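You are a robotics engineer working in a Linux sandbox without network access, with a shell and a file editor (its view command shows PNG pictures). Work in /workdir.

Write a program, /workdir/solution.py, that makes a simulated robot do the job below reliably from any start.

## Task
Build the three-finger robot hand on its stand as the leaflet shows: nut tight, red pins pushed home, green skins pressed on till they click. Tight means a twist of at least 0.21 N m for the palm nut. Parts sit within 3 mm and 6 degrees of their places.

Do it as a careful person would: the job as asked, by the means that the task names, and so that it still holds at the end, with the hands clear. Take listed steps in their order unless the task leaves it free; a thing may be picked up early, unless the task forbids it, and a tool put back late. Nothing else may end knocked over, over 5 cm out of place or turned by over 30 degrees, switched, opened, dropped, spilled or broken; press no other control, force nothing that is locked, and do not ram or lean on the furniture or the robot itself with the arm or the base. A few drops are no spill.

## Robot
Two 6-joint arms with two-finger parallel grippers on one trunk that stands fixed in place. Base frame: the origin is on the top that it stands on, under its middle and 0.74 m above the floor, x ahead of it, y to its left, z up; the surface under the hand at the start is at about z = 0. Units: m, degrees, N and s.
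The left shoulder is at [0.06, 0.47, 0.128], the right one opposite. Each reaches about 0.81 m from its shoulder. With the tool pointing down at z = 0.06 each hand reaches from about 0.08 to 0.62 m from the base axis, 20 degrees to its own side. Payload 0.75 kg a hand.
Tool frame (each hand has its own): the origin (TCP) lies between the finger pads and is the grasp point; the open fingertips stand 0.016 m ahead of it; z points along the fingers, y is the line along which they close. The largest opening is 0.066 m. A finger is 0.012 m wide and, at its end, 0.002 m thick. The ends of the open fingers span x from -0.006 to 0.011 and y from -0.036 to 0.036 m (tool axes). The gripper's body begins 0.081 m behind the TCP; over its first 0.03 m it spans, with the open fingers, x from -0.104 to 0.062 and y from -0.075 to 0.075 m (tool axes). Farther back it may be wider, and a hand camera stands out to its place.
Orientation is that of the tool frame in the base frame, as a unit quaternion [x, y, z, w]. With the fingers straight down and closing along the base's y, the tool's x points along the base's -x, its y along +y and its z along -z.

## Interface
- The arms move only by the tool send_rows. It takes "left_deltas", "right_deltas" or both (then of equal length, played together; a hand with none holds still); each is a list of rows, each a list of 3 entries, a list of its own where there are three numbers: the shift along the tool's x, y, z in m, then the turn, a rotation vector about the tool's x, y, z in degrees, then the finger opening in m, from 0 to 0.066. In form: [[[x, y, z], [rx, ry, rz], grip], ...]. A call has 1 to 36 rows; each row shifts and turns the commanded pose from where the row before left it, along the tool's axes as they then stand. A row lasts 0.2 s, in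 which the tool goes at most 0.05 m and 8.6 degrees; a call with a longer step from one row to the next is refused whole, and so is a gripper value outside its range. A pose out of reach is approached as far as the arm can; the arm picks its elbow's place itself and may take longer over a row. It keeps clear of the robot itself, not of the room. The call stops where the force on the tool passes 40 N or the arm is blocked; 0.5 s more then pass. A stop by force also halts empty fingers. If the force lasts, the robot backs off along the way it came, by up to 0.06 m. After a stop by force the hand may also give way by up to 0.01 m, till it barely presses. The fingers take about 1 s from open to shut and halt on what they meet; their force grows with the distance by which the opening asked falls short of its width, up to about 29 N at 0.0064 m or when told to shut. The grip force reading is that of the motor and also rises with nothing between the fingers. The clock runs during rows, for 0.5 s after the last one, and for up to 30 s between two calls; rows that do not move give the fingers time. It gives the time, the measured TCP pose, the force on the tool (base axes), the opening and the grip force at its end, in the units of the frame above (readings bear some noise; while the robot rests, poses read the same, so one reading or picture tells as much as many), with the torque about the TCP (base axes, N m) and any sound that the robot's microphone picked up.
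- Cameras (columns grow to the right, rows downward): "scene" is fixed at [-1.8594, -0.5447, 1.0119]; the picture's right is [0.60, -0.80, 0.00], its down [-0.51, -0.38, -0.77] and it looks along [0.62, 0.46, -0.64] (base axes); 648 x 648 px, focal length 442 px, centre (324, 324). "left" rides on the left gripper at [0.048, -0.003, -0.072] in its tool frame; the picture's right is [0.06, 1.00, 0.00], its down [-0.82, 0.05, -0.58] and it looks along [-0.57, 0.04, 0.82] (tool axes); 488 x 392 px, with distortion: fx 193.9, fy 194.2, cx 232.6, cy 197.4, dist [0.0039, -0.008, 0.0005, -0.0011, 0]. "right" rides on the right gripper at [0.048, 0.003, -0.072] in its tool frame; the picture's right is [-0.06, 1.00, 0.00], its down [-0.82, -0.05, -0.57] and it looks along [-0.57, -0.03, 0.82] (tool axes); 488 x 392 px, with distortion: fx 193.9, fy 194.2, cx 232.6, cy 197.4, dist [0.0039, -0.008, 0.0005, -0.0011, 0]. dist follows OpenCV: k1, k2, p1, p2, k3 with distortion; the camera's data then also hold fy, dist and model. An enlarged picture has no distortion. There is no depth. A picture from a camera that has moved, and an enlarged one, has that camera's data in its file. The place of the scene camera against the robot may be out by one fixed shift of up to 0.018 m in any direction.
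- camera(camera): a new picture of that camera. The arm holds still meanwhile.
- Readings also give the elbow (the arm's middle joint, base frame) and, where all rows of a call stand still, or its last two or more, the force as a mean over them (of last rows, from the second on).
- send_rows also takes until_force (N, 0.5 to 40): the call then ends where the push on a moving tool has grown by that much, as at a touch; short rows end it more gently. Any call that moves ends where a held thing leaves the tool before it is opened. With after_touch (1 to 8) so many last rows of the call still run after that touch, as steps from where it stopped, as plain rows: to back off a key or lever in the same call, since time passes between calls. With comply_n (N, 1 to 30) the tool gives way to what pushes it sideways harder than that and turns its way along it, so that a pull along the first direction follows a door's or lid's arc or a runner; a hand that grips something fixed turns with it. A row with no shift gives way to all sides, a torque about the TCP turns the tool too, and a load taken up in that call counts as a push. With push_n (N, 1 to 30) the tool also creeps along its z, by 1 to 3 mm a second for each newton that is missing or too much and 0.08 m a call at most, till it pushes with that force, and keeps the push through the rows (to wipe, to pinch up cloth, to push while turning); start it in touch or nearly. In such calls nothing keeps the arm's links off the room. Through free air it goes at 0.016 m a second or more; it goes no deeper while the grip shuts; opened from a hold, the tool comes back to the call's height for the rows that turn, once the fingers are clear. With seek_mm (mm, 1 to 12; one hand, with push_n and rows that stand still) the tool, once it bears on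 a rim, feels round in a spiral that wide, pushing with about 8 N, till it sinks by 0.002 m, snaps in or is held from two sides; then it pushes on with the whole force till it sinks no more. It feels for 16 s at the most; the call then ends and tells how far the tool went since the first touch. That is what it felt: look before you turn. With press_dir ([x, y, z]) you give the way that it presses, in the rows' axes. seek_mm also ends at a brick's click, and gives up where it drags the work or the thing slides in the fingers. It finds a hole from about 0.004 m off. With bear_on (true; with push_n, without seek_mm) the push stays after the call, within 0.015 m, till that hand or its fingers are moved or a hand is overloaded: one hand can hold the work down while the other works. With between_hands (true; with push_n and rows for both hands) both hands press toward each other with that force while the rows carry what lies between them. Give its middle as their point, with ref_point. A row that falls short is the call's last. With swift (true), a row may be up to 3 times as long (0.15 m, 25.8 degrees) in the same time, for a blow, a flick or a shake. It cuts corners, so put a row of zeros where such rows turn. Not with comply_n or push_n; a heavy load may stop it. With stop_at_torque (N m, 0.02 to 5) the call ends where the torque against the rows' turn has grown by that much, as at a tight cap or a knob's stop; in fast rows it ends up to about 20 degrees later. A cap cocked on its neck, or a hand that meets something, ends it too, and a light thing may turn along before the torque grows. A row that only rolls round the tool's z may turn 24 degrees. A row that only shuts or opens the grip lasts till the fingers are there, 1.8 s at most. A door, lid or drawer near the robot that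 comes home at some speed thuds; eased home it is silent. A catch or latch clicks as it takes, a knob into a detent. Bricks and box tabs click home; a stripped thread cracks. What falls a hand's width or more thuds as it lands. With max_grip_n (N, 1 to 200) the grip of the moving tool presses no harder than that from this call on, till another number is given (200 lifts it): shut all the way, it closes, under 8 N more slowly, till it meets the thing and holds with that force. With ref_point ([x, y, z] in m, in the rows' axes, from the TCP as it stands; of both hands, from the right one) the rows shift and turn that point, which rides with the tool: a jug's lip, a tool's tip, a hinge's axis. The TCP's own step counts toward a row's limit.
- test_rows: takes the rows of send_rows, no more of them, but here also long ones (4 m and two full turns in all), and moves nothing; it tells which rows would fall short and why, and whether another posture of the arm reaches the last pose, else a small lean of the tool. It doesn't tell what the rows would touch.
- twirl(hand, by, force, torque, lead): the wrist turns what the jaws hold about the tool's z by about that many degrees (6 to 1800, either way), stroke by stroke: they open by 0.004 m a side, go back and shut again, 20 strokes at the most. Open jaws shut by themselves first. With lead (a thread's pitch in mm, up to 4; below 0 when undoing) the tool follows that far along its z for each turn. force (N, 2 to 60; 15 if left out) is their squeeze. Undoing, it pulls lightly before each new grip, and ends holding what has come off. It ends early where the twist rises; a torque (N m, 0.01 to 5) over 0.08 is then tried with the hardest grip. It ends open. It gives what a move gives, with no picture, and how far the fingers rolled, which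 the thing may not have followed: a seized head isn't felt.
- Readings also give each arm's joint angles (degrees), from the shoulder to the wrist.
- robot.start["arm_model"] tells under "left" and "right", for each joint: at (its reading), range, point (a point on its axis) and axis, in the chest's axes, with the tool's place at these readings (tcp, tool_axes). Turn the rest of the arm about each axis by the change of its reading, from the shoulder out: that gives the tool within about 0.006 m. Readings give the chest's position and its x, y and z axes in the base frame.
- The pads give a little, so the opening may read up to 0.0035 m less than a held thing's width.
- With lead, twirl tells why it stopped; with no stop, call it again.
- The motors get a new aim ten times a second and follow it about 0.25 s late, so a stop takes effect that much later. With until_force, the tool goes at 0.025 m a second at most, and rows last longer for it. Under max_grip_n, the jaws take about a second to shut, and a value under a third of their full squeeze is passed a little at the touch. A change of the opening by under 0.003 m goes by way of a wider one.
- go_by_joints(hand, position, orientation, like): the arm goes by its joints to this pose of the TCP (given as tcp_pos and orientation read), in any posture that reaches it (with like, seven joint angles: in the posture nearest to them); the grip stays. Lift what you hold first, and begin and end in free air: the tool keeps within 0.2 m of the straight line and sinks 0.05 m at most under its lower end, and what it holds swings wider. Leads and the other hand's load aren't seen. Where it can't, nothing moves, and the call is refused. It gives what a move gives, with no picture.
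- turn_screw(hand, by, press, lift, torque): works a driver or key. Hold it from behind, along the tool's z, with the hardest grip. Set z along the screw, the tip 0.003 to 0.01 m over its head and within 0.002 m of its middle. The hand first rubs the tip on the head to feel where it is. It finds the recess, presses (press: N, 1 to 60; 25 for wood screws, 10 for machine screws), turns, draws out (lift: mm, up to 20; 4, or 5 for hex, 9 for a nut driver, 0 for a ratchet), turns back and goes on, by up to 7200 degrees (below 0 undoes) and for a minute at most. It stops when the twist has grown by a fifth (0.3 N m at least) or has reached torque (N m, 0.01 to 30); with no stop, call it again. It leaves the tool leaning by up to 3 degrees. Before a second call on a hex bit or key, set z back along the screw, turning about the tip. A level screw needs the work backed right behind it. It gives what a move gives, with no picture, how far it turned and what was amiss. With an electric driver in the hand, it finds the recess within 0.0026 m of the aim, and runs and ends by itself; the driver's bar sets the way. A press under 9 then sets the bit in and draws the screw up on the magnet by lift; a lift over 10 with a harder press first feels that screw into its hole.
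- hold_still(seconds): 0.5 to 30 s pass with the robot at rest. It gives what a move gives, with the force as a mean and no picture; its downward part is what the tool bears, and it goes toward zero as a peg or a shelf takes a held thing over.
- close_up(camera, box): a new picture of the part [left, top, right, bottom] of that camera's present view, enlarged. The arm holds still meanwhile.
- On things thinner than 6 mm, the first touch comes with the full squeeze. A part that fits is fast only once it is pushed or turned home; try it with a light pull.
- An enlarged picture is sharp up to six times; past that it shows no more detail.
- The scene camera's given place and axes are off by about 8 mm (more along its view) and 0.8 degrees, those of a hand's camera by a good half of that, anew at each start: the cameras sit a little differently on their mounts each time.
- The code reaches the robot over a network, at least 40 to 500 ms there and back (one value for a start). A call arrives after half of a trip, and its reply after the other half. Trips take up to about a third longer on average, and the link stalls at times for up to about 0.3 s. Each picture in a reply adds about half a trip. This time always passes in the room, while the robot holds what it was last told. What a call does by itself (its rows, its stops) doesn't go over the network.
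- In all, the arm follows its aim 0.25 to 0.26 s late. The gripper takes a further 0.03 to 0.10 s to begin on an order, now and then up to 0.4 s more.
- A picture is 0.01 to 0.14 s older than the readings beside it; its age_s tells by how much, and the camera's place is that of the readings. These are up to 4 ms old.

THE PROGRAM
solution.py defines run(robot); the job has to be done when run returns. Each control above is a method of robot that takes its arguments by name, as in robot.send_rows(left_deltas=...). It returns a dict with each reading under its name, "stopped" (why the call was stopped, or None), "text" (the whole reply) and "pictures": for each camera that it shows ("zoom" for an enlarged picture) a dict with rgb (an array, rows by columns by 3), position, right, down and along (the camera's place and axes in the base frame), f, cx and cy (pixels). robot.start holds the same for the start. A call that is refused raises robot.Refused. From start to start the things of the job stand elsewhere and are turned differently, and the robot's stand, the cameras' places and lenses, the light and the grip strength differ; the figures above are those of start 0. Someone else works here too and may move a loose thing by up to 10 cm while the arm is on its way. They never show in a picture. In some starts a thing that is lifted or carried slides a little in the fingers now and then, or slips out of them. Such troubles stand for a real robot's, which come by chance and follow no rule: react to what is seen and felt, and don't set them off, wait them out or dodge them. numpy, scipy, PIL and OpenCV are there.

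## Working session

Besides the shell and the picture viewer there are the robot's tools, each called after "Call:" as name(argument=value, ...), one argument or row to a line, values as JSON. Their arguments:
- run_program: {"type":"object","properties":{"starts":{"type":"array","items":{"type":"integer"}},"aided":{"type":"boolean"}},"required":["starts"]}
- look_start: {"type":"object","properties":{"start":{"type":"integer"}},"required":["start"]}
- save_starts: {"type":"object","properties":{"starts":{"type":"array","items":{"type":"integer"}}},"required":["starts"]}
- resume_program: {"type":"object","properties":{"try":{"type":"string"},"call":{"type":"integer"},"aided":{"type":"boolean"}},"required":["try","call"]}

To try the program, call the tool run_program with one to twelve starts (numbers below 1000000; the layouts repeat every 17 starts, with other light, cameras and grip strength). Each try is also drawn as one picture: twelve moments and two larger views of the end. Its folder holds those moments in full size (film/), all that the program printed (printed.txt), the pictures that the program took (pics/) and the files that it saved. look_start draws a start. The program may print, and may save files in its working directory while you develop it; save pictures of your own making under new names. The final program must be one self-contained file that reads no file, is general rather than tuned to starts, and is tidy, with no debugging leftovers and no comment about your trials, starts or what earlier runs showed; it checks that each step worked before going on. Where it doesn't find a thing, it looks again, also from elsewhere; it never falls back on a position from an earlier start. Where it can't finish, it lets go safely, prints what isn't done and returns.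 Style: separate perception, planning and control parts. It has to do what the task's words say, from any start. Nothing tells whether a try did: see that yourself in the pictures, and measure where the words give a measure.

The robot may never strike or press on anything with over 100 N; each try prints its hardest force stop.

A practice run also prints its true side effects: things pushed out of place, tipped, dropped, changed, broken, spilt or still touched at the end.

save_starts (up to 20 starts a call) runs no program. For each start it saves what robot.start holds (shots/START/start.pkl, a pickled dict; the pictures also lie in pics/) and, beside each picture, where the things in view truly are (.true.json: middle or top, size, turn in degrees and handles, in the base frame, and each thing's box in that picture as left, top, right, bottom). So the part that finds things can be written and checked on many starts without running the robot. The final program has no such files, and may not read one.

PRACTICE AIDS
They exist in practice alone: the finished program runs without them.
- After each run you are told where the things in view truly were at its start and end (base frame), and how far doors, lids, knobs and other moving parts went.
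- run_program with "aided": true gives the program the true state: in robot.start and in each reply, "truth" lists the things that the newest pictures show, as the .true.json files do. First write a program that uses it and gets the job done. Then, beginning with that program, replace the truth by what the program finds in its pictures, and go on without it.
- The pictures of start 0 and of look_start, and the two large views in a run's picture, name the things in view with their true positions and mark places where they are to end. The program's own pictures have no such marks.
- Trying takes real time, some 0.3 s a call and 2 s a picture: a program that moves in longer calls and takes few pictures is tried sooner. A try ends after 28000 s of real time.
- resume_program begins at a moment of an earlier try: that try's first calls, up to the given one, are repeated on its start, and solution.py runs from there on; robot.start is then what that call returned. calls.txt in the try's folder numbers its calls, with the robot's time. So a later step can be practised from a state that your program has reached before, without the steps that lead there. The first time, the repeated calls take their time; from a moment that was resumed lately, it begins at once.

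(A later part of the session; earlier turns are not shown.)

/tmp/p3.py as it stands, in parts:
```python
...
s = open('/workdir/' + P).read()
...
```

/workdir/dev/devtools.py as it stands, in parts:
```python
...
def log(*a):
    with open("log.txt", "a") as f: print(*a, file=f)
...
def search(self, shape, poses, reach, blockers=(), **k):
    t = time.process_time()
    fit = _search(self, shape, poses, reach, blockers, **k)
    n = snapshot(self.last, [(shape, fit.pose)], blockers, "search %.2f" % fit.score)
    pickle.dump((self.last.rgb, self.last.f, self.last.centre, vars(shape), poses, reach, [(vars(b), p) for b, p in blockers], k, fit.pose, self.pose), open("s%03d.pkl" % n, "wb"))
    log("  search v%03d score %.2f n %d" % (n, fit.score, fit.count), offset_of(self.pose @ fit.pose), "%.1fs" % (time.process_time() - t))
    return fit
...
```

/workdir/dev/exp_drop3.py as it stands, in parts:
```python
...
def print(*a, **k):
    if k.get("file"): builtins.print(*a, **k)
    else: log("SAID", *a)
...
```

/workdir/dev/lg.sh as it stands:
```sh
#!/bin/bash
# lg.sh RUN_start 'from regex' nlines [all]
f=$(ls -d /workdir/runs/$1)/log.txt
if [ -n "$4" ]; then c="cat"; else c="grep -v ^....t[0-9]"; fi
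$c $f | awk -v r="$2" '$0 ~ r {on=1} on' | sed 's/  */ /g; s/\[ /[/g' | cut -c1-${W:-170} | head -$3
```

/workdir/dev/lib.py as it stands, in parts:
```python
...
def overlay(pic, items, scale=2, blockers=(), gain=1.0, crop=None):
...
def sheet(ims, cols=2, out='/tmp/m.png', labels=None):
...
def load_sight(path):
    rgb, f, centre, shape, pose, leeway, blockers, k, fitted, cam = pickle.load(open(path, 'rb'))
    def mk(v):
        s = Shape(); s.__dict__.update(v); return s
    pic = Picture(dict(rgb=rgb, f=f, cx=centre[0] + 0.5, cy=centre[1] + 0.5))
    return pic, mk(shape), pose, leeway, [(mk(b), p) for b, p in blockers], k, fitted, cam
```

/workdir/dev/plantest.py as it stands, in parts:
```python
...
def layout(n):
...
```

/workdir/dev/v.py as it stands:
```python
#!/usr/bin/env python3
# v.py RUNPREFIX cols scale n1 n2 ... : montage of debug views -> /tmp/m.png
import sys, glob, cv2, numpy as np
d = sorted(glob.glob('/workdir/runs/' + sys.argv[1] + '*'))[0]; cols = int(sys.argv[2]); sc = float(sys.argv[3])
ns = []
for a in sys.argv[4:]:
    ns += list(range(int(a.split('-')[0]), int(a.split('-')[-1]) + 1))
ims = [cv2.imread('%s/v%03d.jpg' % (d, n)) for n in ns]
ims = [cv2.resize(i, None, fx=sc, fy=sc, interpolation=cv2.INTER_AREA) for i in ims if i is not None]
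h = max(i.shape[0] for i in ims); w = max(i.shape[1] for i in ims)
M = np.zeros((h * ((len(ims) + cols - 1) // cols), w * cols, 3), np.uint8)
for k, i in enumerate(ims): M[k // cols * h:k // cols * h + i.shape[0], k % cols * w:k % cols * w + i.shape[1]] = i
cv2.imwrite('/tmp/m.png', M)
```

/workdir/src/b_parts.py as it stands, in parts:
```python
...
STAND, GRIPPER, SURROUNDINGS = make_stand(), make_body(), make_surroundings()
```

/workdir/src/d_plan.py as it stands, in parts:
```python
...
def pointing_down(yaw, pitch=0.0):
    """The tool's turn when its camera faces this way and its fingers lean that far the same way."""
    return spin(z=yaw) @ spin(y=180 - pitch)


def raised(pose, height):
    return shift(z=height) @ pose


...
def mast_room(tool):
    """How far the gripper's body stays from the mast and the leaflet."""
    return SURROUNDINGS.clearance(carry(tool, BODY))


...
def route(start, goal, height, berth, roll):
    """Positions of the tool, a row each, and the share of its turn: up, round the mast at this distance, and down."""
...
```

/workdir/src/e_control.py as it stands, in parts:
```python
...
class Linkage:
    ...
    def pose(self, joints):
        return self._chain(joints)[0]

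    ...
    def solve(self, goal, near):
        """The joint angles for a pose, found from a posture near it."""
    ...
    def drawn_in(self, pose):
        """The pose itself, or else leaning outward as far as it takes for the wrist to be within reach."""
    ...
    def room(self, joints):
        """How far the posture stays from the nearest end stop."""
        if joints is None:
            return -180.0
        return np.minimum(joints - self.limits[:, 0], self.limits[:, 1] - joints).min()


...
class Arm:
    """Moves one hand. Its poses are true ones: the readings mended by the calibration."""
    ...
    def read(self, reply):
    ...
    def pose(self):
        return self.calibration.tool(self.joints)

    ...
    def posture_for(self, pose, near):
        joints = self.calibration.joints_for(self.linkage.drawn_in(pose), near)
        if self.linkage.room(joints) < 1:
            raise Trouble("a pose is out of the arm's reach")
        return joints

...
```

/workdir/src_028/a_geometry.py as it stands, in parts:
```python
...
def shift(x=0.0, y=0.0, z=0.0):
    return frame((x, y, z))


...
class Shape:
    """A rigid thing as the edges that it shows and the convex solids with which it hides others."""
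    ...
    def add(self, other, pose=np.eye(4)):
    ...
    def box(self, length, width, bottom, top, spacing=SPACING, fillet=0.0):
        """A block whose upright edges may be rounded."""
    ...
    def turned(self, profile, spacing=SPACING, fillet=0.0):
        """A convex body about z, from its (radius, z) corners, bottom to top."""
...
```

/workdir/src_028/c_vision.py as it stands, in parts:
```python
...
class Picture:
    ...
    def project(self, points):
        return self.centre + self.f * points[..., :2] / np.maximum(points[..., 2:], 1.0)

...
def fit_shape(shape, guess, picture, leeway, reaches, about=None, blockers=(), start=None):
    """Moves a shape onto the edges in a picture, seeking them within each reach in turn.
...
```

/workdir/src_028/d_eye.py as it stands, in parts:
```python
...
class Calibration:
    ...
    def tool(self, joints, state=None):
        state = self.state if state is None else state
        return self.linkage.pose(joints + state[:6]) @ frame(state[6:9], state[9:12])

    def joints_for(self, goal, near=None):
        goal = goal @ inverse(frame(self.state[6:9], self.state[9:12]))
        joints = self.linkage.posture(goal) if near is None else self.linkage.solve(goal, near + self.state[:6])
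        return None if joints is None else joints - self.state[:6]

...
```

```bash
cd /workdir
cat > dev/drops.py <<'EOF'
import re, glob, sys, itertools
only = len(sys.argv) > 2
for d in sorted(glob.glob('runs/%s_*' % sys.argv[1])):
    t = open(d + '/log.txt').read()
    end = re.search(r'END palm stand \[(.*?)\]', t)
    for blk in re.split(r'(?<=s\n)(?=PART)|(?<=\n)(?=DROP )', t):
        pass
    chunks = re.split(r'(?m)^(?=DROP )', t)[1:]
    for c in chunks:
        r = re.search(r'RESULT (\S+) (\S+)', c)
        c = c[:r.end()] if r else c
        if only and r and r.group(1).endswith('ok'): continue
        true = [re.sub(r'\s+', ' ', x).replace('. ', ' ').replace('.]', ']') for x in re.findall(r'  TRUE [a-z ]+(.*)', c)]
        ev = []
        for l in c.split('\n')[1:]:
            if l.startswith('SAID') and 'DROP' not in l: ev.append(l.split(': ', 1)[1][:42])
            m = re.match(r'SPOT (v\d+) score (\S+) n \d+ \[(.*?)\] lean (\d+)', l)
            if m and float(m.group(2)) >= 0.66: ev.append('%s %s (%s) l%s' % (m.group(1), m.group(2), ' '.join('%.0f' % float(x) for x in m.group(3).split()), m.group(4)))
            if l.startswith('Traceback'): ev.append('EXC')
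        ev = ['%s%s' % (k, ' x%d' % n if n > 1 else '') for k, n in ((k, len(list(g))) for k, g in itertools.groupby(ev))]
        print(d[-3:], c.split('\n')[0][5:], '|', r.group(1).split(':')[1] + ' ' + r.group(2) if r else 'none', '| stand', end and end.group(1)[:9], '|', '; '.join(true)); print('       ', '; '.join(ev[:5]))
EOF
python3 dev/drops.py 030 fails; grep -h -A3 Traceback runs/030_*/log.txt | tail -3; grep -h -B3 "^[A-Za-z]*Error\|^Trouble" runs/030_*/log.txt | sort | uniq -c | sort -rn | head -8
```

```text
162 cover over tilt 0 | FAIL 606s | stand 172. -10. | [173 -9 93] -94.0 0
        a kit or the stand is not to be seen x4; the stand had to be found anew; a kit or the stand is not to be seen x3
163 knuckle way tilt 22 | FAIL 136s | stand 177. -67. | [215 -64 61] -175.0 0; [156 -36 61] -55.0 0; [ 77 -33 14] 84.0 97
        v044 0.91 (66 -33 14) l98; no grasp is within reach x2; v049 0.81 (67 -33 15) l99; no grasp is within reach x3; v054 0.83 (67 -33 15) l99
163 link over tilt 17 | FAIL 924s | stand 177. -67. | [215 -62 114] -86.0 3; [ 223 -261 42] -86.0 0; [ 227 -323 42] -86.0 0
        v083 0.73 (223 -89 17) l83; something is in the fingers' way; it is not in its place; v100 0.68 (82 -54 47) l92; it is not in its place
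164 nut over tilt 14 | FAIL 313s | stand 148. -42. | [148 -9 69] 100.0 90
        v098 0.99 (159 -8 54) l92; no grasp is within reach x2; v111 0.99 (159 -8 54) l91; no grasp is within reach x3; v124 0.99 (159 -8 53) l91
164 link over tilt 26 | FAIL 863s | stand 148. -42. | [261 -71 11] -157.0 90; [ 205 -268 42] -92.0 0; [ 202 -330 42] -92.0 0
        v142 0.69 (119 -34 81) l2; it is not in its place; v157 0.73 (119 -33 81) l1; it is not in its place; v181 0.70 (78 -19 19) l80
164 link way tilt 23 | FAIL 366s | stand 148. -42. | [261 -71 11] -157.0 90; [ 174 -187 41] -93.0 0; [ 201 -331 42] -92.0 0
        v248 0.81 (262 -70 9) l90; something is in the fingers' way x2; v255 0.84 (260 -72 10) l88; something is in the fingers' way x3; v265 0.82 (261 -72 7) l89
165 cover over tilt 0 | FAIL 473s | stand 158. -47. | [159 -44 94] -90.0 3
        a kit or the stand is not to be seen x8
  File "solution.py", line 2110, in run
    (main if "main" in globals() else resume if RESUME else _run)(robot)
    ~~~~~~~~~~~~~~~~~~~~~~~~~~~~~~~~~~~~~~~~~~~~~~~~~~~~~~~~~~~~~^^^^^^^Traceback (most recent call last):
  File "/workdir/dev/drops.py", line 16, in <module>
    if l.startswith('SAID') and 'DROP' not in l: ev.append(l.split(': ', 1)[1][:42])
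                                                           ~~~~~~~~~~~~~~~~^^^
IndexError: list index out of range
```

```bash
cd /workdir && sed -i "s/ev.append(l.split(': ', 1)\[1\]\[:42\])/ev.append(l.split(': ', 1)[-1][:42])/" dev/drops.py && python3 dev/drops.py 030 fails | tail -n +13; python3 dev/drops.py 030 | grep -v "^ " | awk '{print $2,$3,$7}' | sort | uniq -c
```

```text
165 cover over tilt 0 | FAIL 473s | stand 158. -47. | [159 -44 94] -90.0 3
        a kit or the stand is not to be seen x8
166 link way tilt 16 | FAIL 136s | stand 156. -21. | [ 207 -124 10] -48.0 90; [ 172 -268 42] -89.0 0; [ 173 -330 42] -89.0 0
        v119 0.80 (214 -121 10) l89; there is no clear way for the arm x8; SAID The right hand could not be taken cle
167 knuckle way tilt 29 | FAIL 404s | stand 142. -37. | [123 -4 61] -60.0 0; [-1 67 21] -102.0 180
        v066 0.67 (-8 68 16) l94; no grasp is within reach x2; v073 0.70 (-1 65 21) l5; it is not in its place; v085 0.77 (-1 72 20) l94
167 link over tilt 11 | FAIL 797s | stand 142. -37. | [202 117 19] -91.0 102; [ 203 -271 42] -87.0 0; [ 206 -333 42] -87.0 0
        v120 0.66 (151 -112 95) l15; it is not in its place; v144 0.77 (116 -95 22) l89; something is in the fingers' way; v168 0.71 (168 -93 24) l70
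168 knuckle way tilt 21 | FAIL 138s | stand 152. -42. | [187 -57 61] -24.0 0; [85 56 14] 91.0 97; [ 20 143 28] -87.0 0
        v025 0.88 (86 55 16) l99; no grasp is within reach x2; v031 0.86 (86 55 15) l99; no grasp is within reach x3; v037 0.83 (86 56 15) l99
168 link over tilt 27 | FAIL 468s | stand 152. -42. | [187 -57 94] -24.0 0; [ 210 -260 42] -90.0 0; [ 27 -64 11] -162.0 90
        v089 0.66 (96 35 44) l25; v099 0.77 (27 -65 6) l90; a move fell short; something is in the fingers' way; v106 0.79 (30 -64 8) l93
169 cover over tilt 0 | FAIL 542s | stand 195. -25. | [195 -22 94] -92.0 3
        a kit or the stand is not to be seen x2; the stand had to be found anew; a kit or the stand is not to be seen x5
169 link way tilt 13 | FAIL 442s | stand 195. -25. | [ 206 -152 34] -88.0 0; [ 195 -274 42] -89.0 0; [ 196 -336 42] -89.0 0
        v132 0.95 (204 -149 33) l0; the stand had to be found anew x8
169 link over tilt 18 | FAIL 386s | stand 195. -25. | [ 194 -212 42] 91.0 0; [167 2 120] -88.0 4; [ 196 -337 42] -89.0 0
        the stand had to be found anew x8
170 nut over tilt 20 | FAIL 491s | stand 183. -51. | [184 -23 69] 48.0 90
        v112 0.90 (181 -26 58) l88; something is in the fingers' way x2; v127 0.89 (183 -25 58) l93; something is in the fingers' way x3; v143 0.90 (184 -25 56) l88
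170 link over tilt 27 | FAIL 597s | stand 183. -51. | [220 -45 94] -171.0 0; [282 141 10] 157.0 90; [ 197 -326 42] -92.0 0
        v195 0.80 (127 -36 19) l88; there is no clear way for the arm x2; v221 0.82 (126 -32 27) l86; there is no clear way for the arm; the fingers did not close on it
171 cover over tilt 0 | FAIL 499s | stand 159. -57. | [159 -58 93] -95.0 0
        the stand had to be found anew x8
172 link over tilt 12 | FAIL 357s | stand 198. -37. | [232 -22 94] -157.0 0; [ 50 -15 11] -123.0 90; [ 216 -340 42] -94.0 0
        v141 0.74 (45 -14 7) l89; a move fell short x2; v147 0.71 (45 -16 12) l91; there is no clear way for the arm; a move fell short x2
172 link lift tilt 11 | FAIL 200s | stand 198. -37. | [232 -22 94] -157.0 0; [ 50 -15 11] -123.0 90; [ 192 -311 30] -163.0 106
        v161 0.83 (187 -311 32) l106; something is in the fingers' way; it is not in its place; v170 0.80 (192 -307 21) l106; there is no clear way for the arm x6
173 cover over tilt 0 | FAIL 501s | stand 140. -11. | [142 -8 94] -93.0 4
        the stand had to be found anew x3; a kit or the stand is not to be seen x2; the stand had to be found anew x2; a kit or the stand is not to be seen
      1 cover lift ok
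      2 cover low ok
      5 cover over FAIL
      1 cover way ok
      5 knuckle lift ok
      5 knuckle low ok
      3 knuckle over ok
      3 knuckle way FAIL
      8 knuckle way ok
      1 link lift FAIL
      3 link lift ok
      1 link low ok
      7 link over FAIL
      1 link over ok
      3 link way FAIL
      3 link way ok
      1 nut lift ok
      2 nut over FAIL
      1 nut over ok
```

```bash
cd /workdir && W=190 dev/lg.sh 030_start166 'SPOT v119' 14 all; echo; grep -n -B9 -m1 "no clear way" runs/030_start170/log.txt | sed 's/  */ /g' | cut -c1-170; echo; grep -n -B7 "in take_hold there is no clear way" runs/030_start172/log.txt | sed 's/  */ /g' | cut -c1-170 | tail -58 | head -14
```

```text
SPOT v119 score 0.80 n 214 [214.2 -120.57 9.53] lean 89 looks 1 16.0s
PART link 5 loose t1019 call 500
 t1048 r rows 43 at [238.21 -99.75 66.81] lead [0.07 0.13 0.12 0.23 0.14 0.21] F [5.2 6.2 0. ] gap 33.0 tw -0.02 
 sight v121 x4.0 score 0.73 n 197 off [-1.68 -2.57 -0.91 0.69 0.04 1.81]
 t1050 r rows 4 at [235.89 -102.51 61.91] lead [-0.13 0.45 -0.44 -0.06 0.05 -0.32] F [-4.2 -6.4 -2.1] gap 33.0 tw -0.00 
 t1052 r rows 6 at [238.28 -100.88 55.36] lead [-0.08 0.89 0.26 -0.23 -0.57 -0.3 ] F [-6.6 -10.3 0.2] gap 33.0 tw 0.01 
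 t1054 r rows 5 at [237.92 -100.98 48.84] lead [0.03 1.07 0.76 -0.24 -0.33 -0.26] F [1.6 3.8 3.2] gap 33.0 tw -0.01 
 t1056 r rows 5 at [237.94 -101.21 41.91] lead [0.06 1.02 0.74 -0.27 -0.35 -0.21] F [1.5 1.5 4.1] gap 33.0 tw -0.00 
 t1057 r rows 5 at [237.15 -101.14 32.55] lead [0.06 0.78 0.64 -0.19 -0.14 -0.37] F [-2.7 -3.6 2.2] gap 33.0 tw 0.01 
 t1059 r rows 5 at [237.49 -102.37 24.53] lead [-0.15 1.11 0.33 0.01 -0.11 -0.05] F [0.9 1.4 2.9] gap 33.0 tw -0.00 
 t1061 r rows 5 at [237.61 -101.9 16.8 ] lead [-0.02 1.03 0.48 0.06 -0.14 -0.21] F [0.2 0.4 2.9] gap 33.0 tw 0.04 
LOWER to 0 gap -1.2 beside [0.11 0.08 0. ]
 t1062 r rows 3 at [237.4 -101.7 16.7] lead [-0.03 -0.02 0.02 -0.02 0. -0.03] F [-3.4 -6.6 0.4] gap 33.0 tw -0.02 
 t1064 r rows 4 at [236.82 -101.77 17.32] lead [-0.09 0.05 -0.17 -0. 0.24 -0.05] F [-4.6 -8.2 -0.9] gap 33.0 tw -0.02 

833- learn refused [-0.05 0.14 -0.27 -2.06 1.53 2.84 0.32 -0.13 1.21 -0.19 0.06 0.23]
834- sight v189 x5.8 score 0.27 n 209 off [ 0.46 -0.46 -0.3 0.09 -0.14 1.82]
835-SPOT v190 score 0.58 n 107 [171.72 -43.48 56.69] lean 100 looks 4 19.1s
836- t1541 r rows 29 at [173.13 -26.77 216.05] lead [-0.02 -0.11 0.18 0.08 0.04 -0.11] F [ 1.6 10.2 4.1] gap 66.0 tw 0.02 
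837- sight v192 x5.4 score 1.00 n 41 off [-0.14 2.03 0.47 -0.79 1.6 -0.4 ]
838-SPOT v193 score 0.61 n 135 [165.79 -33.7 89.68] lean 3 looks 4 24.7s
839- t1572 r rows 18 at [160.25 -33.36 218.06] lead [ 0.13 0.06 -0.37 0.15 0.2 -0.07] F [-1.2 -5.2 -4.7] gap 66.0 tw -0.01 
840-SPOT v195 score 0.80 n 52 [127.27 -35.92 19.29] lean 88 looks 1 12.6s
841-PART link 6 loose t1572 call 648
842:TROUBLE in take_hold there is no clear way for the arm

735- t1315 r rows 29 at [ 175.65 -291.91 166.89] lead [ 0.09 -0.18 0.02 -0.09 0.43 0.22] F [2. 4.4 2.2] gap 30.7 tw -0.03 
736- sight v145 x1.5 score 0.78 n 1291 off [-0.42 0.11 0.08 0.08 -0.02 -0.01]
737- t1317 r rows 1 at [ 175.84 -292.15 166.78] lead [ 0.29 -0.15 0.06 -0.3 -0. 0.39] F [-0.6 1.5 -0.1] gap 65.5 tw 0.03 
738- t1324 r rows 30 at [ 45.73 -10.24 220.17] lead [ 0.03 0.2 -0.19 -0.02 -0.07 -0.05] F [-0.2 0.8 0.1] gap 65.5 tw -0.08 
739- sight v146 x2.6 score 0.76 n 463 off [ 0.31 -2.53 0.73 -0.68 0.24 -0.01]
740-SPOT v147 score 0.71 n 130 [ 44.69 -16.28 11.91] lean 91 looks 4 18.0s
741-PART link 6 loose t1324 call 589
742:TROUBLE in take_hold there is no clear way for the arm
```

```bash
cd /workdir && W=190 dev/lg.sh 030_start164 'SPOT v248' 26 all
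```

```text
SPOT v248 score 0.81 n 258 [261.91 -70.36 8.72] lean 90 looks 1 13.1s
PART link 6 loose t1933 call 721
 t1958 r rows 40 at [238.55 -88.68 67.57] lead [0.13 0.54 -0.46 -0.16 -0.14 0.42] F [0.6 -0.5 -1. ] gap 31.0 tw 0.01 
 sight v250 x2.3 score 0.83 n 112 off [1.09 0.46 2.85 0.58 -6.87 -2.14]
 t1962 r rows 9 at [237.5 -87.31 64.71] lead [-0.19 -0.11 -0.17 0.11 0.18 -0.13] F [3.2 4.6 0.3] gap 31.0 tw 0.04 
 t1963 r rows 5 at [238.18 -88.88 56.51] lead [-0.15 1.12 0.07 0.29 -0.09 -0.39] F [0.4 1.8 3.5] gap 31.0 tw -0.01 
 t1965 r rows 5 at [238.95 -87.84 47.49] lead [-0.01 0.93 0.22 0.27 0.12 -0.42] F [0.7 2.1 4. ] gap 31.0 tw -0.02 
 t1967 r rows 5 at [238.33 -88.7 38.38] lead [-0.07 1.04 0.02 0.35 0.13 -0.38] F [1.3 1. 3.8] gap 31.0 tw -0.00 
 t1969 r rows 5 at [238. -89.06 30.36] lead [-0.11 1.2 -0.03 0.18 0. -0.13] F [-0.1 0. 9. ] gap 31.0 tw -0.03 
 t1970 r rows 5 at [238.49 -88.06 30.45] lead [0.03 1.82 0.07 0.13 -0.92 -0.02] F [-4.1 -11.4 14.7] gap 30.6 tw -0.10 
LOWER to 0 gap 6.1 beside [-0.17 -0.68 0. ]
 t1973 r rows 11 at [239.4 -86.83 66.32] lead [-0.04 -0.38 -0.02 0.2 0.38 -0.15] F [3.4 6.2 0.1] gap 31.0 tw 0.01 
TROUBLE in take_hold something is in the fingers' way
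TROUBLE in fetch something is in the fingers' way
SAID link: something is in the fingers' way
PART link 6 loose t1973 call 731
 t1978 r rows 16 at [237.78 -86.96 62.58] lead [-0.19 -0.12 -0.49 0.11 0.47 -0.48] F [0.8 0.5 0.4] gap 31.0 tw 0.00 
 sight v251 x2.2 score 0.84 n 112 off [1.24 0.47 2.69 0.65 -6.86 -2.09]
 t1981 r rows 9 at [238.08 -87.02 65.5 ] lead [-0.05 0.01 -0.16 -0.11 0.22 0. ] F [1.4 2.2 0. ] gap 31.0 tw 0.01 
 t1983 r rows 5 at [238.67 -86.59 57.6 ] lead [-0. 0.84 0.56 -0.21 -0.23 -0.16] F [0.3 1.2 3.9] gap 31.0 tw 0.04 
 t1985 r rows 5 at [239.05 -87.65 48.79] lead [0.07 0.85 0.36 -0.13 -0.13 -0.08] F [1. 0.4 3.7] gap 31.0 tw 0.03 
 t1986 r rows 5 at [239.53 -86.82 40.68] lead [0.14 0.79 0.61 0.05 -0.24 -0.13] F [1.5 1.5 3.5] gap 31.0 tw -0.00 
 t1988 r rows 5 at [240.41 -86.59 32.48] lead [0.1 0.63 0.86 0.24 -0.41 -0.01] F [0.9 1.4 4. ] gap 31.0 tw -0.02 
 t1990 r rows 6 at [240.49 -86.67 30.16] lead [0.25 1.33 1. 0.18 -1.01 0.12] F [2.9 1.2 17.8] gap 30.4 tw -0.09 
LOWER to 0 gap 6.0 beside [1.73 0.55 0. ]
 t1993 r rows 11 at [240.39 -87.84 68.42] lead [0.19 -0.15 0.08 0.1 -0.04 0.14] F [2.1 6. 0.6] gap 31.0 tw -0.01 
```

```bash
cd /workdir && W=190 dev/lg.sh 030_start166 'SPOT v119' 34 all | tail -20; python3 dev/v.py 030_start164 2 0.8 248-251
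```

```text
 settled at 0.0 gap -0.7 beside [-0.67 0.24 0. ]
 t1065 r rows 1 at [236.92 -101.67 17.42] lead [-0.09 0.03 -0.12 -0. 0.2 -0.06] F [-0.8 -2.2 -0.1] gap 21.3 tw 0.02 
HOLD True held [-24.15 0. 36.64 -99.67 99.7 -43.06] gap 21.3 33.1 lean 43 base 280 [58.58 47.16 67.06 12.83 109.03 -164.75]
 t1068 r rows 10 at [237.16 -101.56 45.46] lead [0.03 -0.05 -0.2 0.03 0.45 0.14] F [1.1 1.3 -0.4] gap 21.3 tw -0.00 
 t1070 r rows 7 at [238.17 -99.88 69.07] lead [-0.05 -0.4 0.58 0.1 0.01 0.02] F [5. 8.3 -0.6] gap 21.3 tw -0.03 
PART link 5 held t1070 call 515
 sight v122 x5.7 score 0.83 n 174 off [-0.1 -0.18 -0.62 0.14 0.33 -0.4 ]
TROUBLE in fit there is no clear way for the arm
SAID link: there is no clear way for the arm
 t1072 r rows 1 at [238.07 -100.08 68.97] lead [-0.04 -0.19 0.3 0.11 0.07 0.03] F [4.9 6.6 -0.5] gap 21.3 tw 0.02 
PART link 5 held t1072 call 517
 sight v123 x5.7 score 0.81 n 174 off [-0. 0.01 -0.04 0.03 0. -0.03]
TROUBLE in fit there is no clear way for the arm
SAID link: there is no clear way for the arm
 t1073 r rows 1 at [238.08 -100.28 68.87] lead [-0.03 -0.16 0.22 0.12 0.11 0.05] F [3.8 5.3 -0.7] gap 21.3 tw -0.03 
PART link 5 ill held t1073 call 519
TROUBLE in put_back there is no clear way for the arm
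SAID link: there is no clear way for the arm
 t1075 r rows 1 at [238.07 -100.39 68.87] lead [-0.06 -0.19 0.26 0.19 0.04 0.02] F [2.9 6.1 0. ] gap 21.3 tw -0.01 
PART link 5 ill held t1075 call 520
```

View /tmp/m.png

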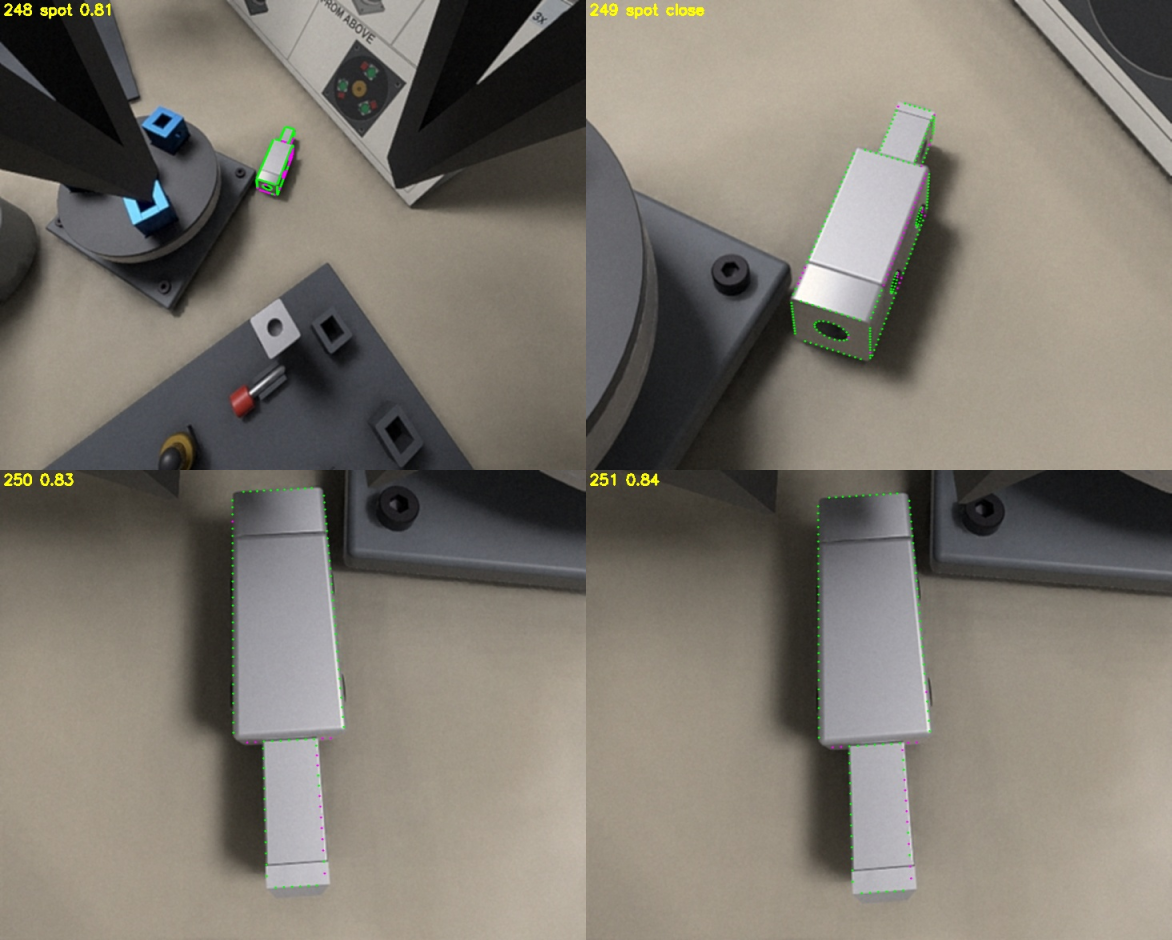

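```bash
cd /workdir && cat dev/plantest.py; sed -n 30,60p dev/lib.py; cat dev/spottest.py | head -60
```

```text
import sys, json, time; sys.path.insert(0,'/workdir/dev')
from lib import *
class R: pass
def layout(n):
    r=R(); r.start=pickle.load(open('/workdir/shots/%d/start.pkl'%n,'rb'))
    th=[]
    for c in ('scene','left','right'): th+=json.load(open('/workdir/shots/%d/pics/000_%s.true.json'%(n,c)))['things']
    g=lambda name:[t for t in th if t['name']==name]
    P=lambda t:shift(t['centre'][0]*1000,t['centre'][1]*1000)@spin(z=t['yaw'])
    st=P(g('palm stand')[0])@spin(z=90)
    A=P(g('palm cover')[0])@shift(38,-38.2)
    if g('finger kit board'): Bk=P(g('finger kit board')[0])
    else:
        ls=sorted(g('finger link'),key=lambda t:t['centre'][1]); Bk=P(ls[-1])@shift(62,-80)
    return r,st,A,Bk
if __name__=='__main__':
  for n in map(int,sys.argv[1:]):
    r,st,A,Bk=layout(n)
    palm,digits=leaflet(); parts=palm+digits
    out=[]; t0=time.time()
    for side,kit,share in (('left',A,palm),('right',Bk,digits)):
        h=Hand.__new__(Hand); h.arm=Arm(r,side); h.everything=parts; h.stand=st; h.kit=kit; h.parts=share; h.board=make_knuckle_kit() if side=='left' else make_finger_kit()
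        for p in share:
            try:
                cl=Clutter(h.scenery(without=p)); onward=partial(h.onward,p,cl)
                g,w,state=choose_grasp(h.arm,p,kit@p.slot,cl,onward)
                tool=kit@p.slot@g
                c,seat=onward(inverse(g)); cr=cl.crowding(tool,w+p.kind.spare); SPARE=p.kind.spare
                s=strain(h.arm,tool,w+SPARE)
                out.append('%s%d/%d%s'%(p.kind.name[:2],s,c,'(%d,%d)'%(180-lean(tool),base_room(h.arm,tool,w+SPARE)) if s>1 else '(%d)'%(180-lean(tool)) if lean(tool)<179 else '')+('C%d'%cr if cr>0.5 else '')+('Y60' if p.kind is COVER and abs(wrap(heading(g)-180,120))>10 else ''))
            except Trouble: out.append(p.kind.name+' NONE')
            p.state='built'
    print(n,Bk[:2,3].round(),' '.join(out),'%.0fs'%(time.time()-t0),flush=True)
    rows = (len(ims) + cols - 1) // cols
    M = np.zeros((h * rows, w * cols, 3), np.uint8)
    for k, i in enumerate(ims):
        y, x = (k // cols) * h, (k % cols) * w
        M[y:y + i.shape[0], x:x + i.shape[1]] = i
        cv2.putText(M, str(labels[k] if labels else k), (x + 3, y + 14), 0, 0.5, (255, 255, 0), 1)
    cv2.imwrite(out, M[..., ::-1])

def tool_pose(r, h):
    T = np.eye(4); T[:3, :3] = Rotation.from_quat(r[h + '_orientation']).as_matrix(); T[:3, 3] = np.array(r[h + '_tcp_pos']) * 1000
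    return T

def load_sight(path):
    rgb, f, centre, shape, pose, leeway, blockers, k, fitted, cam = pickle.load(open(path, 'rb'))
    def mk(v):
        s = Shape(); s.__dict__.update(v); return s
    pic = Picture(dict(rgb=rgb, f=f, cx=centre[0] + 0.5, cy=centre[1] + 0.5))
    return pic, mk(shape), pose, leeway, [(mk(b), p) for b, p in blockers], k, fitted, cam
import sys, re, time; sys.path.insert(0,'/workdir/dev')
from lib import *
KINDS = {k.name: k for k in (KNUCKLE, COVER, NUT, LINK, PIN, CORE, SKIN)}
def cases(run='027'):
    out=[]
    for d in sorted(glob.glob('/workdir/runs/%s_start*'%run)):
        kind=None
        for l in open(d+'/log.txt'):
            if l.startswith('DROP'): kind=l.split()[1]; tr=[]; n=0; done=False
            elif l.startswith('  TRUE'):
                m=re.search(r'\[(.*)\] (\S+) (\S+)',l); tr.append((np.array(m.group(1).split(),float),float(m.group(3))))
            elif l.startswith('HOLD') or l.startswith('RESULT'): done=True
            elif l.startswith('SPOT') and kind and not done and n<3:
                n+=1; out.append((d,int(l.split()[1][1:]),kind,list(tr),float(l.split()[3])))
    return out
class FakeEye(Eye):
    def __init__(self, wide, closes, cam): self.wide,self.closes,self.cam=wide,closes,cam; self.used=[]
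    @property
    def pose(self): return self.cam
    def overview(self,*a): return self.wide
    def take(self, points, margin=6.0, detail=12.0):
        mid=points.mean(0)
        for c in self.closes:
            px=c.project(mid)
            if (np.abs(px-c.size/2)<c.size*0.22).all(): self.used.append(c); return c
        w=self.wide; k=self.closes[0].f/w.f; px=w.project(mid)
        M=np.array([[k,0,244-k*px[0]],[0,k,196-k*px[1]]])
        rgb=cv2.warpAffine(w.rgb,M,(488,392),flags=cv2.INTER_CUBIC,borderMode=cv2.BORDER_REPLICATE).astype(float)
        rgb=np.clip(rgb+np.random.default_rng(0).normal(0,1.0,rgb.shape),0,255).astype(np.uint8)
        cen=M@np.r_[w.centre,1]
        p=Picture(dict(rgb=rgb,f=w.f*k,cx=cen[0]+.5,cy=cen[1]+.5)); p.grain=self.closes[0].grain; p.fake=True
        self.used.append(p); return p
def load_case(c):
    d,n,kind,tr,old=c
    pic,shape,poses,reach,blockers,k,fitted,cam=load_sight('%s/s%03d.pkl'%(d,n))
    closes=[Picture(dict(rgb=r,f=f,cx=ce[0]+.5,cy=ce[1]+.5)) for r,f,ce in k['close']]
    K=KINDS[kind]
    base=shape.middle(poses[0]); h=carry(poses[0],shape.surface())[:,2].min()
    return FakeEye(pic,closes,cam),K,np.array([*base[:2,3],h]),reach,blockers
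def run_case(c):
    eye,K,place,reach,blockers=load_case(c); t=time.process_time()
    fit=eye.spot(K,place,reach,blockers)
    P=eye.cam@fit.pose; mid=K.shape.middle(P)[:3,3]
    errs=[(np.linalg.norm(mid-p),abs(lean(P)-t_),p,t_) for p,t_ in c[3]]
    e=min(errs,key=lambda x:x[0]) if errs else (99,99,None,None)
    good=e[0]<13 and (e[1]<16 or (K in (NUT,) and 180-e[1]<16))
    return '%s v%03d %-7s old %.2f new %.2f n%3d %s lean %3.0f  d%3.0f truelean %s looks %d%s %4.1fs'%(c[0][-3:],c[1],c[2],c[4],fit.score,fit.count,'GOOD' if good else 'bad ',lean(P),e[0],e[3],len(eye.used),'f' if any(getattr(u,'fake',0) for u in eye.used) else ' ',time.process_time()-t)
if __name__=='__main__':
    from multiprocessing import Pool
    cs=[c for c in cases() if len(sys.argv)<2 or c[2] in sys.argv[1:] or c[0][-3:]+':%d'%c[1] in sys.argv[1:]]
    cs.sort(key=lambda c:c[2])
    with Pool(2) as p:
        for r in p.imap(run_case,cs): print(r,flush=True)
```

```bash
cd /workdir && grep -h -o '"name": "palm stand".\{0,260\}' shots/0/pics/000_*.true.json | head -1; python3 - <<'EOF'
import json
for c in ('scene','left','right'):
    for t in json.load(open('/workdir/shots/0/pics/000_%s.true.json'%c))['things']:
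        if t['name']=='palm stand': print({k:v for k,v in t.items() if k in('centre','size','yaw','foot_top_z')})
EOF
cat > /tmp/a.py <<'EOF'
import sys; sys.path.insert(0,'/workdir/dev')
from lib import *
import re
ims=[]
for run,pat in (('030_start164',0),('030_start166',0),('030_start170',0),('030_start163',0)):
    t=open('/workdir/runs/%s/log.txt'%run).read()
    ns=re.findall(r'search v(\d+)',t)
    pic,shape,poses,reach,bl,k,fitted,cam=load_sight('/workdir/runs/%s/s%s.pkl'%(run,ns[1]))
    plate=Shape().add(STAND).box(130,130,0,14,spacing=3).turned([(45,14),(45,36)])
    f=fit_shape(STAND,fitted,pic,(5,5,5,2,2,2),(3,2),blockers=bl)
    c=pic.project(f.pose[:3,3]); r=95*pic.f/f.pose[2,3]
    ims.append(overlay(pic,[(plate,f.pose)],scale=250/r,blockers=bl,gain=1.5,crop=(max(c[0]-r,0),max(c[1]-r,0),c[0]+r,c[1]+r)))
sheet(ims)
EOF
python3 /tmp/a.py
```

```text
"name": "palm stand", "centre": [0.183, -0.051, 0.042], "size": [0.13, 0.13, 0.083], "yaw": -82.0, "tilt": 0, "foot_top_z": [0.0, 0.083]}, {"name": "palm cover", "centre": [0.128, 0.25, 0.019], "size": [0.12, 0.12, 0.023], "yaw": -93.0, "tilt": 0, "foot_top_z": [0.007, 0.03]}, {"
{'centre': [0.183, -0.051, 0.042], 'size': [0.13, 0.13, 0.083], 'yaw': -82.0, 'foot_top_z': [0.0, 0.083]}
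{'centre': [0.183, -0.051, 0.042], 'size': [0.13, 0.13, 0.083], 'yaw': -82.0, 'foot_top_z': [0.0, 0.083]}
{'centre': [0.183, -0.051, 0.042], 'size': [0.13, 0.13, 0.083], 'yaw': -82.0, 'foot_top_z': [0.0, 0.083]}
```

View /tmp/m.png

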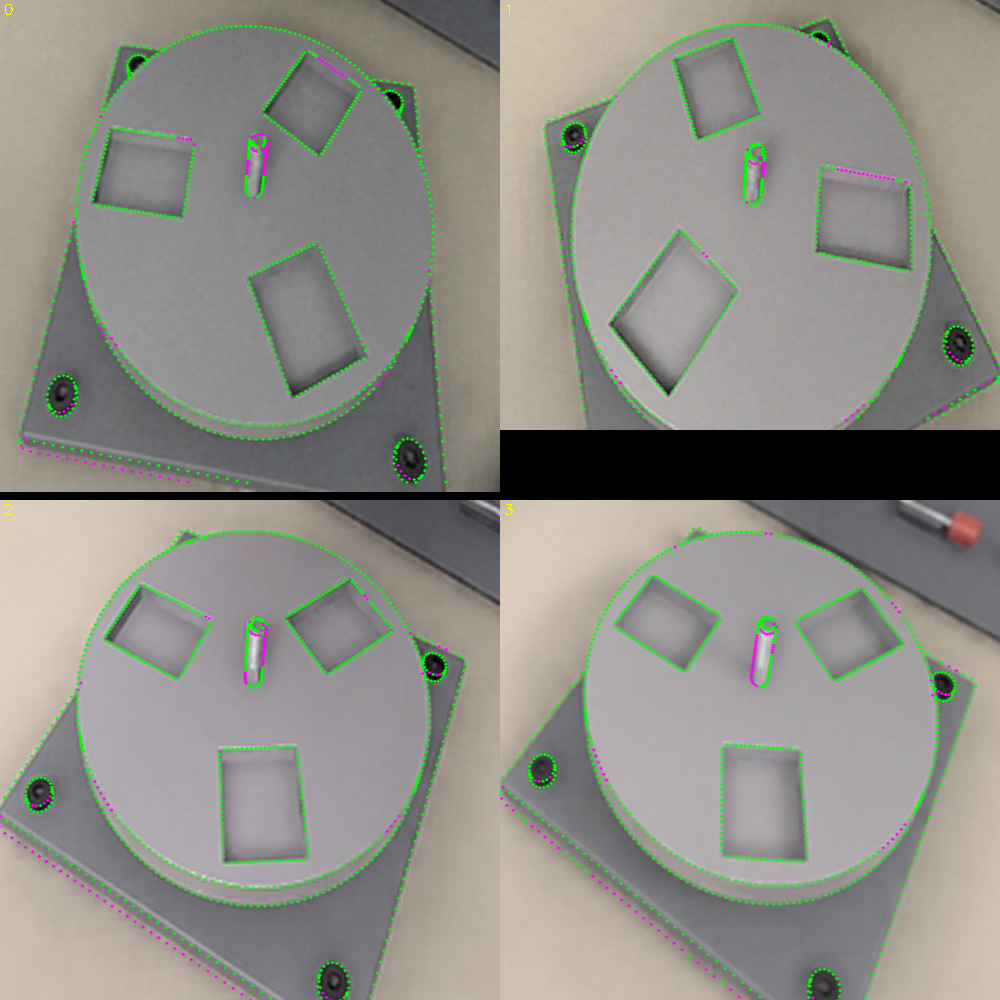

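```bash
cd /workdir && cat > /tmp/a.py <<'EOF'
import sys; sys.path.insert(0,'/workdir/dev')
from lib import *
from plantest import layout
r,st,A,Bk=layout(166%17)
arm=Arm(r,'right'); print(arm.linkage.limits.T)
arm.joints=np.array([58.58,47.16,67.06,12.83,109.03,-164.75])
arm.joints=arm.linkage.solve(raised(arm.pose,50),arm.joints); print(arm.joints, arm.pose[:3,3], arm.pose[:3,2], mast_room(arm.pose))
goal=shift(220,-330,260)@pointing_down(40)
end=arm.posture_for(goal,None); print(end)
for berth in (165,):
  for position, share in route(arm.pose, goal, 170, berth, np.abs(end - arm.joints)[3:].max()):
    joints = arm.joints + share * (end - arm.joints)
    pose = arm.calibration.tool(joints); pose[:3, 3] = position
    j=arm.calibration.joints_for(arm.linkage.drawn_in(pose), joints)
    print(np.round(position), '%.2f'%share, j, arm.linkage.room(j), j is not None and round(mast_room(arm.calibration.tool(j))))
EOF
python3 /tmp/a.py | head -24; W=170 dev/lg.sh 030_start172 'SPOT v161' 60 | grep -v "^ settled" | head -32;  python3 dev/v.py 030_start172 3 0.55 161-164 170-172
```

```text
[[-175. -104.    2. -175. -105. -175.]
 [ 175.   70.  178.  175.  126.  175.]]
[  58.58   43.05   64.67   13.43  115.36 -163.16] [ 232.02 -107.44   74.1 ] [-0.53 -0.47 -0.71] 30.0
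[ 41.13 -27.33 110.07  -0.    97.29   1.09]
[ 232. -107.   89.] 0.00 [  58.58   42.06   63.59   13.67  117.37 -162.61] 8.63211113506759 30
[ 232. -107.  110.] 0.00 [  58.58   40.84   61.71   14.08  120.38 -161.77] 5.622884355234675 30
[ 232. -107.  134.] 0.00 [  58.58   39.71   58.94   14.7   124.16 -160.62] 1.8403621259881788 30
[ 232. -107.  155.] 0.00 [  58.58   39.06   56.08   15.36  127.55 -159.49] -1.549328689754617 30
[ 232. -107.  170.] 0.00 [  58.58   38.79   53.76   15.92  130.04 -158.6 ] -4.044258893520549 30
[ 234. -112.  172.] 0.02 [  58.18   37.22   55.67   15.31  128.77 -155.27] -2.7699729991755646 30
[ 235. -116.  174.] 0.05 [  57.77   35.63   57.57   14.73  127.5  -151.84] -1.5010808235309838 30
[ 237. -121.  176.] 0.07 [  57.35   34.01   59.49   14.16  126.21 -148.24] -0.214424387337516 30
[ 238. -126.  179.] 0.10 [  56.9    32.31   61.45   13.59  124.89 -144.41] 1.10881909310757 30
[ 239. -131.  181.] 0.12 [  56.43   30.52   63.49   13.01  123.52 -140.3 ] 2.482484986755111 30
[ 241. -137.  184.] 0.15 [  55.92   28.62   65.6    12.42  122.08 -135.87] 3.9151343719001233 30
[ 242. -143.  187.] 0.18 [  55.38   26.6    67.81   11.82  120.59 -131.08] 5.409674139035147 30
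[ 244. -150.  190.] 0.22 [  54.79   24.45   70.12   11.21  119.04 -125.91] 6.963369779720196 30
[ 245. -158.  193.] 0.25 [  54.17   22.17   72.5    10.58  117.43 -120.37] 8.568079511627289 30
[ 246. -166.  196.] 0.29 [  53.52   19.77   74.96    9.95  115.79 -114.46] 10.210755751766015 30
[ 247. -174.  200.] 0.33 [  52.83   17.24   77.47    9.31  114.13 -108.22] 11.874206129212652 30
[ 247. -183.  203.] 0.37 [  52.11   14.61   80.01    8.67  112.46 -101.68] 13.538090290146116 30
[ 248. -193.  207.] 0.41 [ 51.37  11.9   82.56   8.03 110.82 -94.89] 15.18011121006218 30
[ 248. -202.  211.] 0.46 [ 50.62   9.12  85.08   7.39 109.22 -87.93] 16.777340178093127 30
[ 248. -212.  215.] 0.50 [ 49.85   6.3   87.56   6.76 107.69 -80.87] 18.30760678109445 30
SPOT v161 score 0.83 n 264 [187.31 -311.2 32.03] lean 106 looks 1 15.0s
PART link 7 loose t1478 call 638
 sight v163 x2.9 score 0.71 n 195 off [-0.31 -1.07 2.23 0.55 -3.28 -1.03]
LOWER to 0 gap 21.8 beside [1.38 4.22 0. ]
TROUBLE in take_hold something is in the fingers' way
TROUBLE in fetch something is in the fingers' way
SAID link: something is in the fingers' way
PART link 7 loose t1514 call 646
 sight v164 x3.0 score 0.47 n 90 off [-1.44 5.46 -9.46 -3.46 -1.97 1.13]
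HOLD False loose gap 31.1 0.0 lean 51 base 34 [103.41 -4.56 145.25 -46.56 73.66 -0.25]
TROUBLE in fetch it is not in its place
SAID link: it is not in its place
PART link 7 lost t1520 call 648
 search v165 score 0.79 n 1315 [135.35 -271.94 -0.34 -0.31 -0.49 -94.06] 1.3s
 sight v166 x1.8 score 0.78 n 1197 off [0.27 -0.09 -0.42 0.14 0.35 -0.08]
 sight v167 x1.5 score 0.74 n 1141 off [0.05 -0.19 0.05 0.01 -0.02 0.06]
 sight v168 x2.1 score 0.71 n 967 off [0.2 0. 0.31 0.02 -0.08 -0.05]
 sight v169 x5.9 score 0.27 n 152 off [1.88 0.23 0.11 0.09 0.06 -2.15]
SPOT v170 score 0.80 n 168 [192.06 -306.72 21.3 ] lean 106 looks 1 14.3s
PART link 7 loose t1547 call 660
 sight v172 x3.1 score 0.89 n 110 off [-6.56 -0.24 -2.06 0.16 0.34 0.12]
LOWER to 0 gap -0.1 beside [-0.25 0.28 0. ]
HOLD True ill held [38.73 0. 24.17 -0.09 -109. 0.24] gap 19.6 24.7 lean 35 base 69 [82.31 5.83 133.91 -27.46 67.08 -29.7 ]
PART link 7 ill held t1591 call 674
TROUBLE in put_back there is no clear way for the arm
SAID link: there is no clear way for the arm
PART link 7 ill held t1593 call 675
TROUBLE in put_back there is no clear way for the arm
SAID link: there is no clear way for the arm
PART link 7 ill held t1594 call 676
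TROUBLE in put_back there is no clear way for the arm
SAID link: there is no clear way for the arm
```

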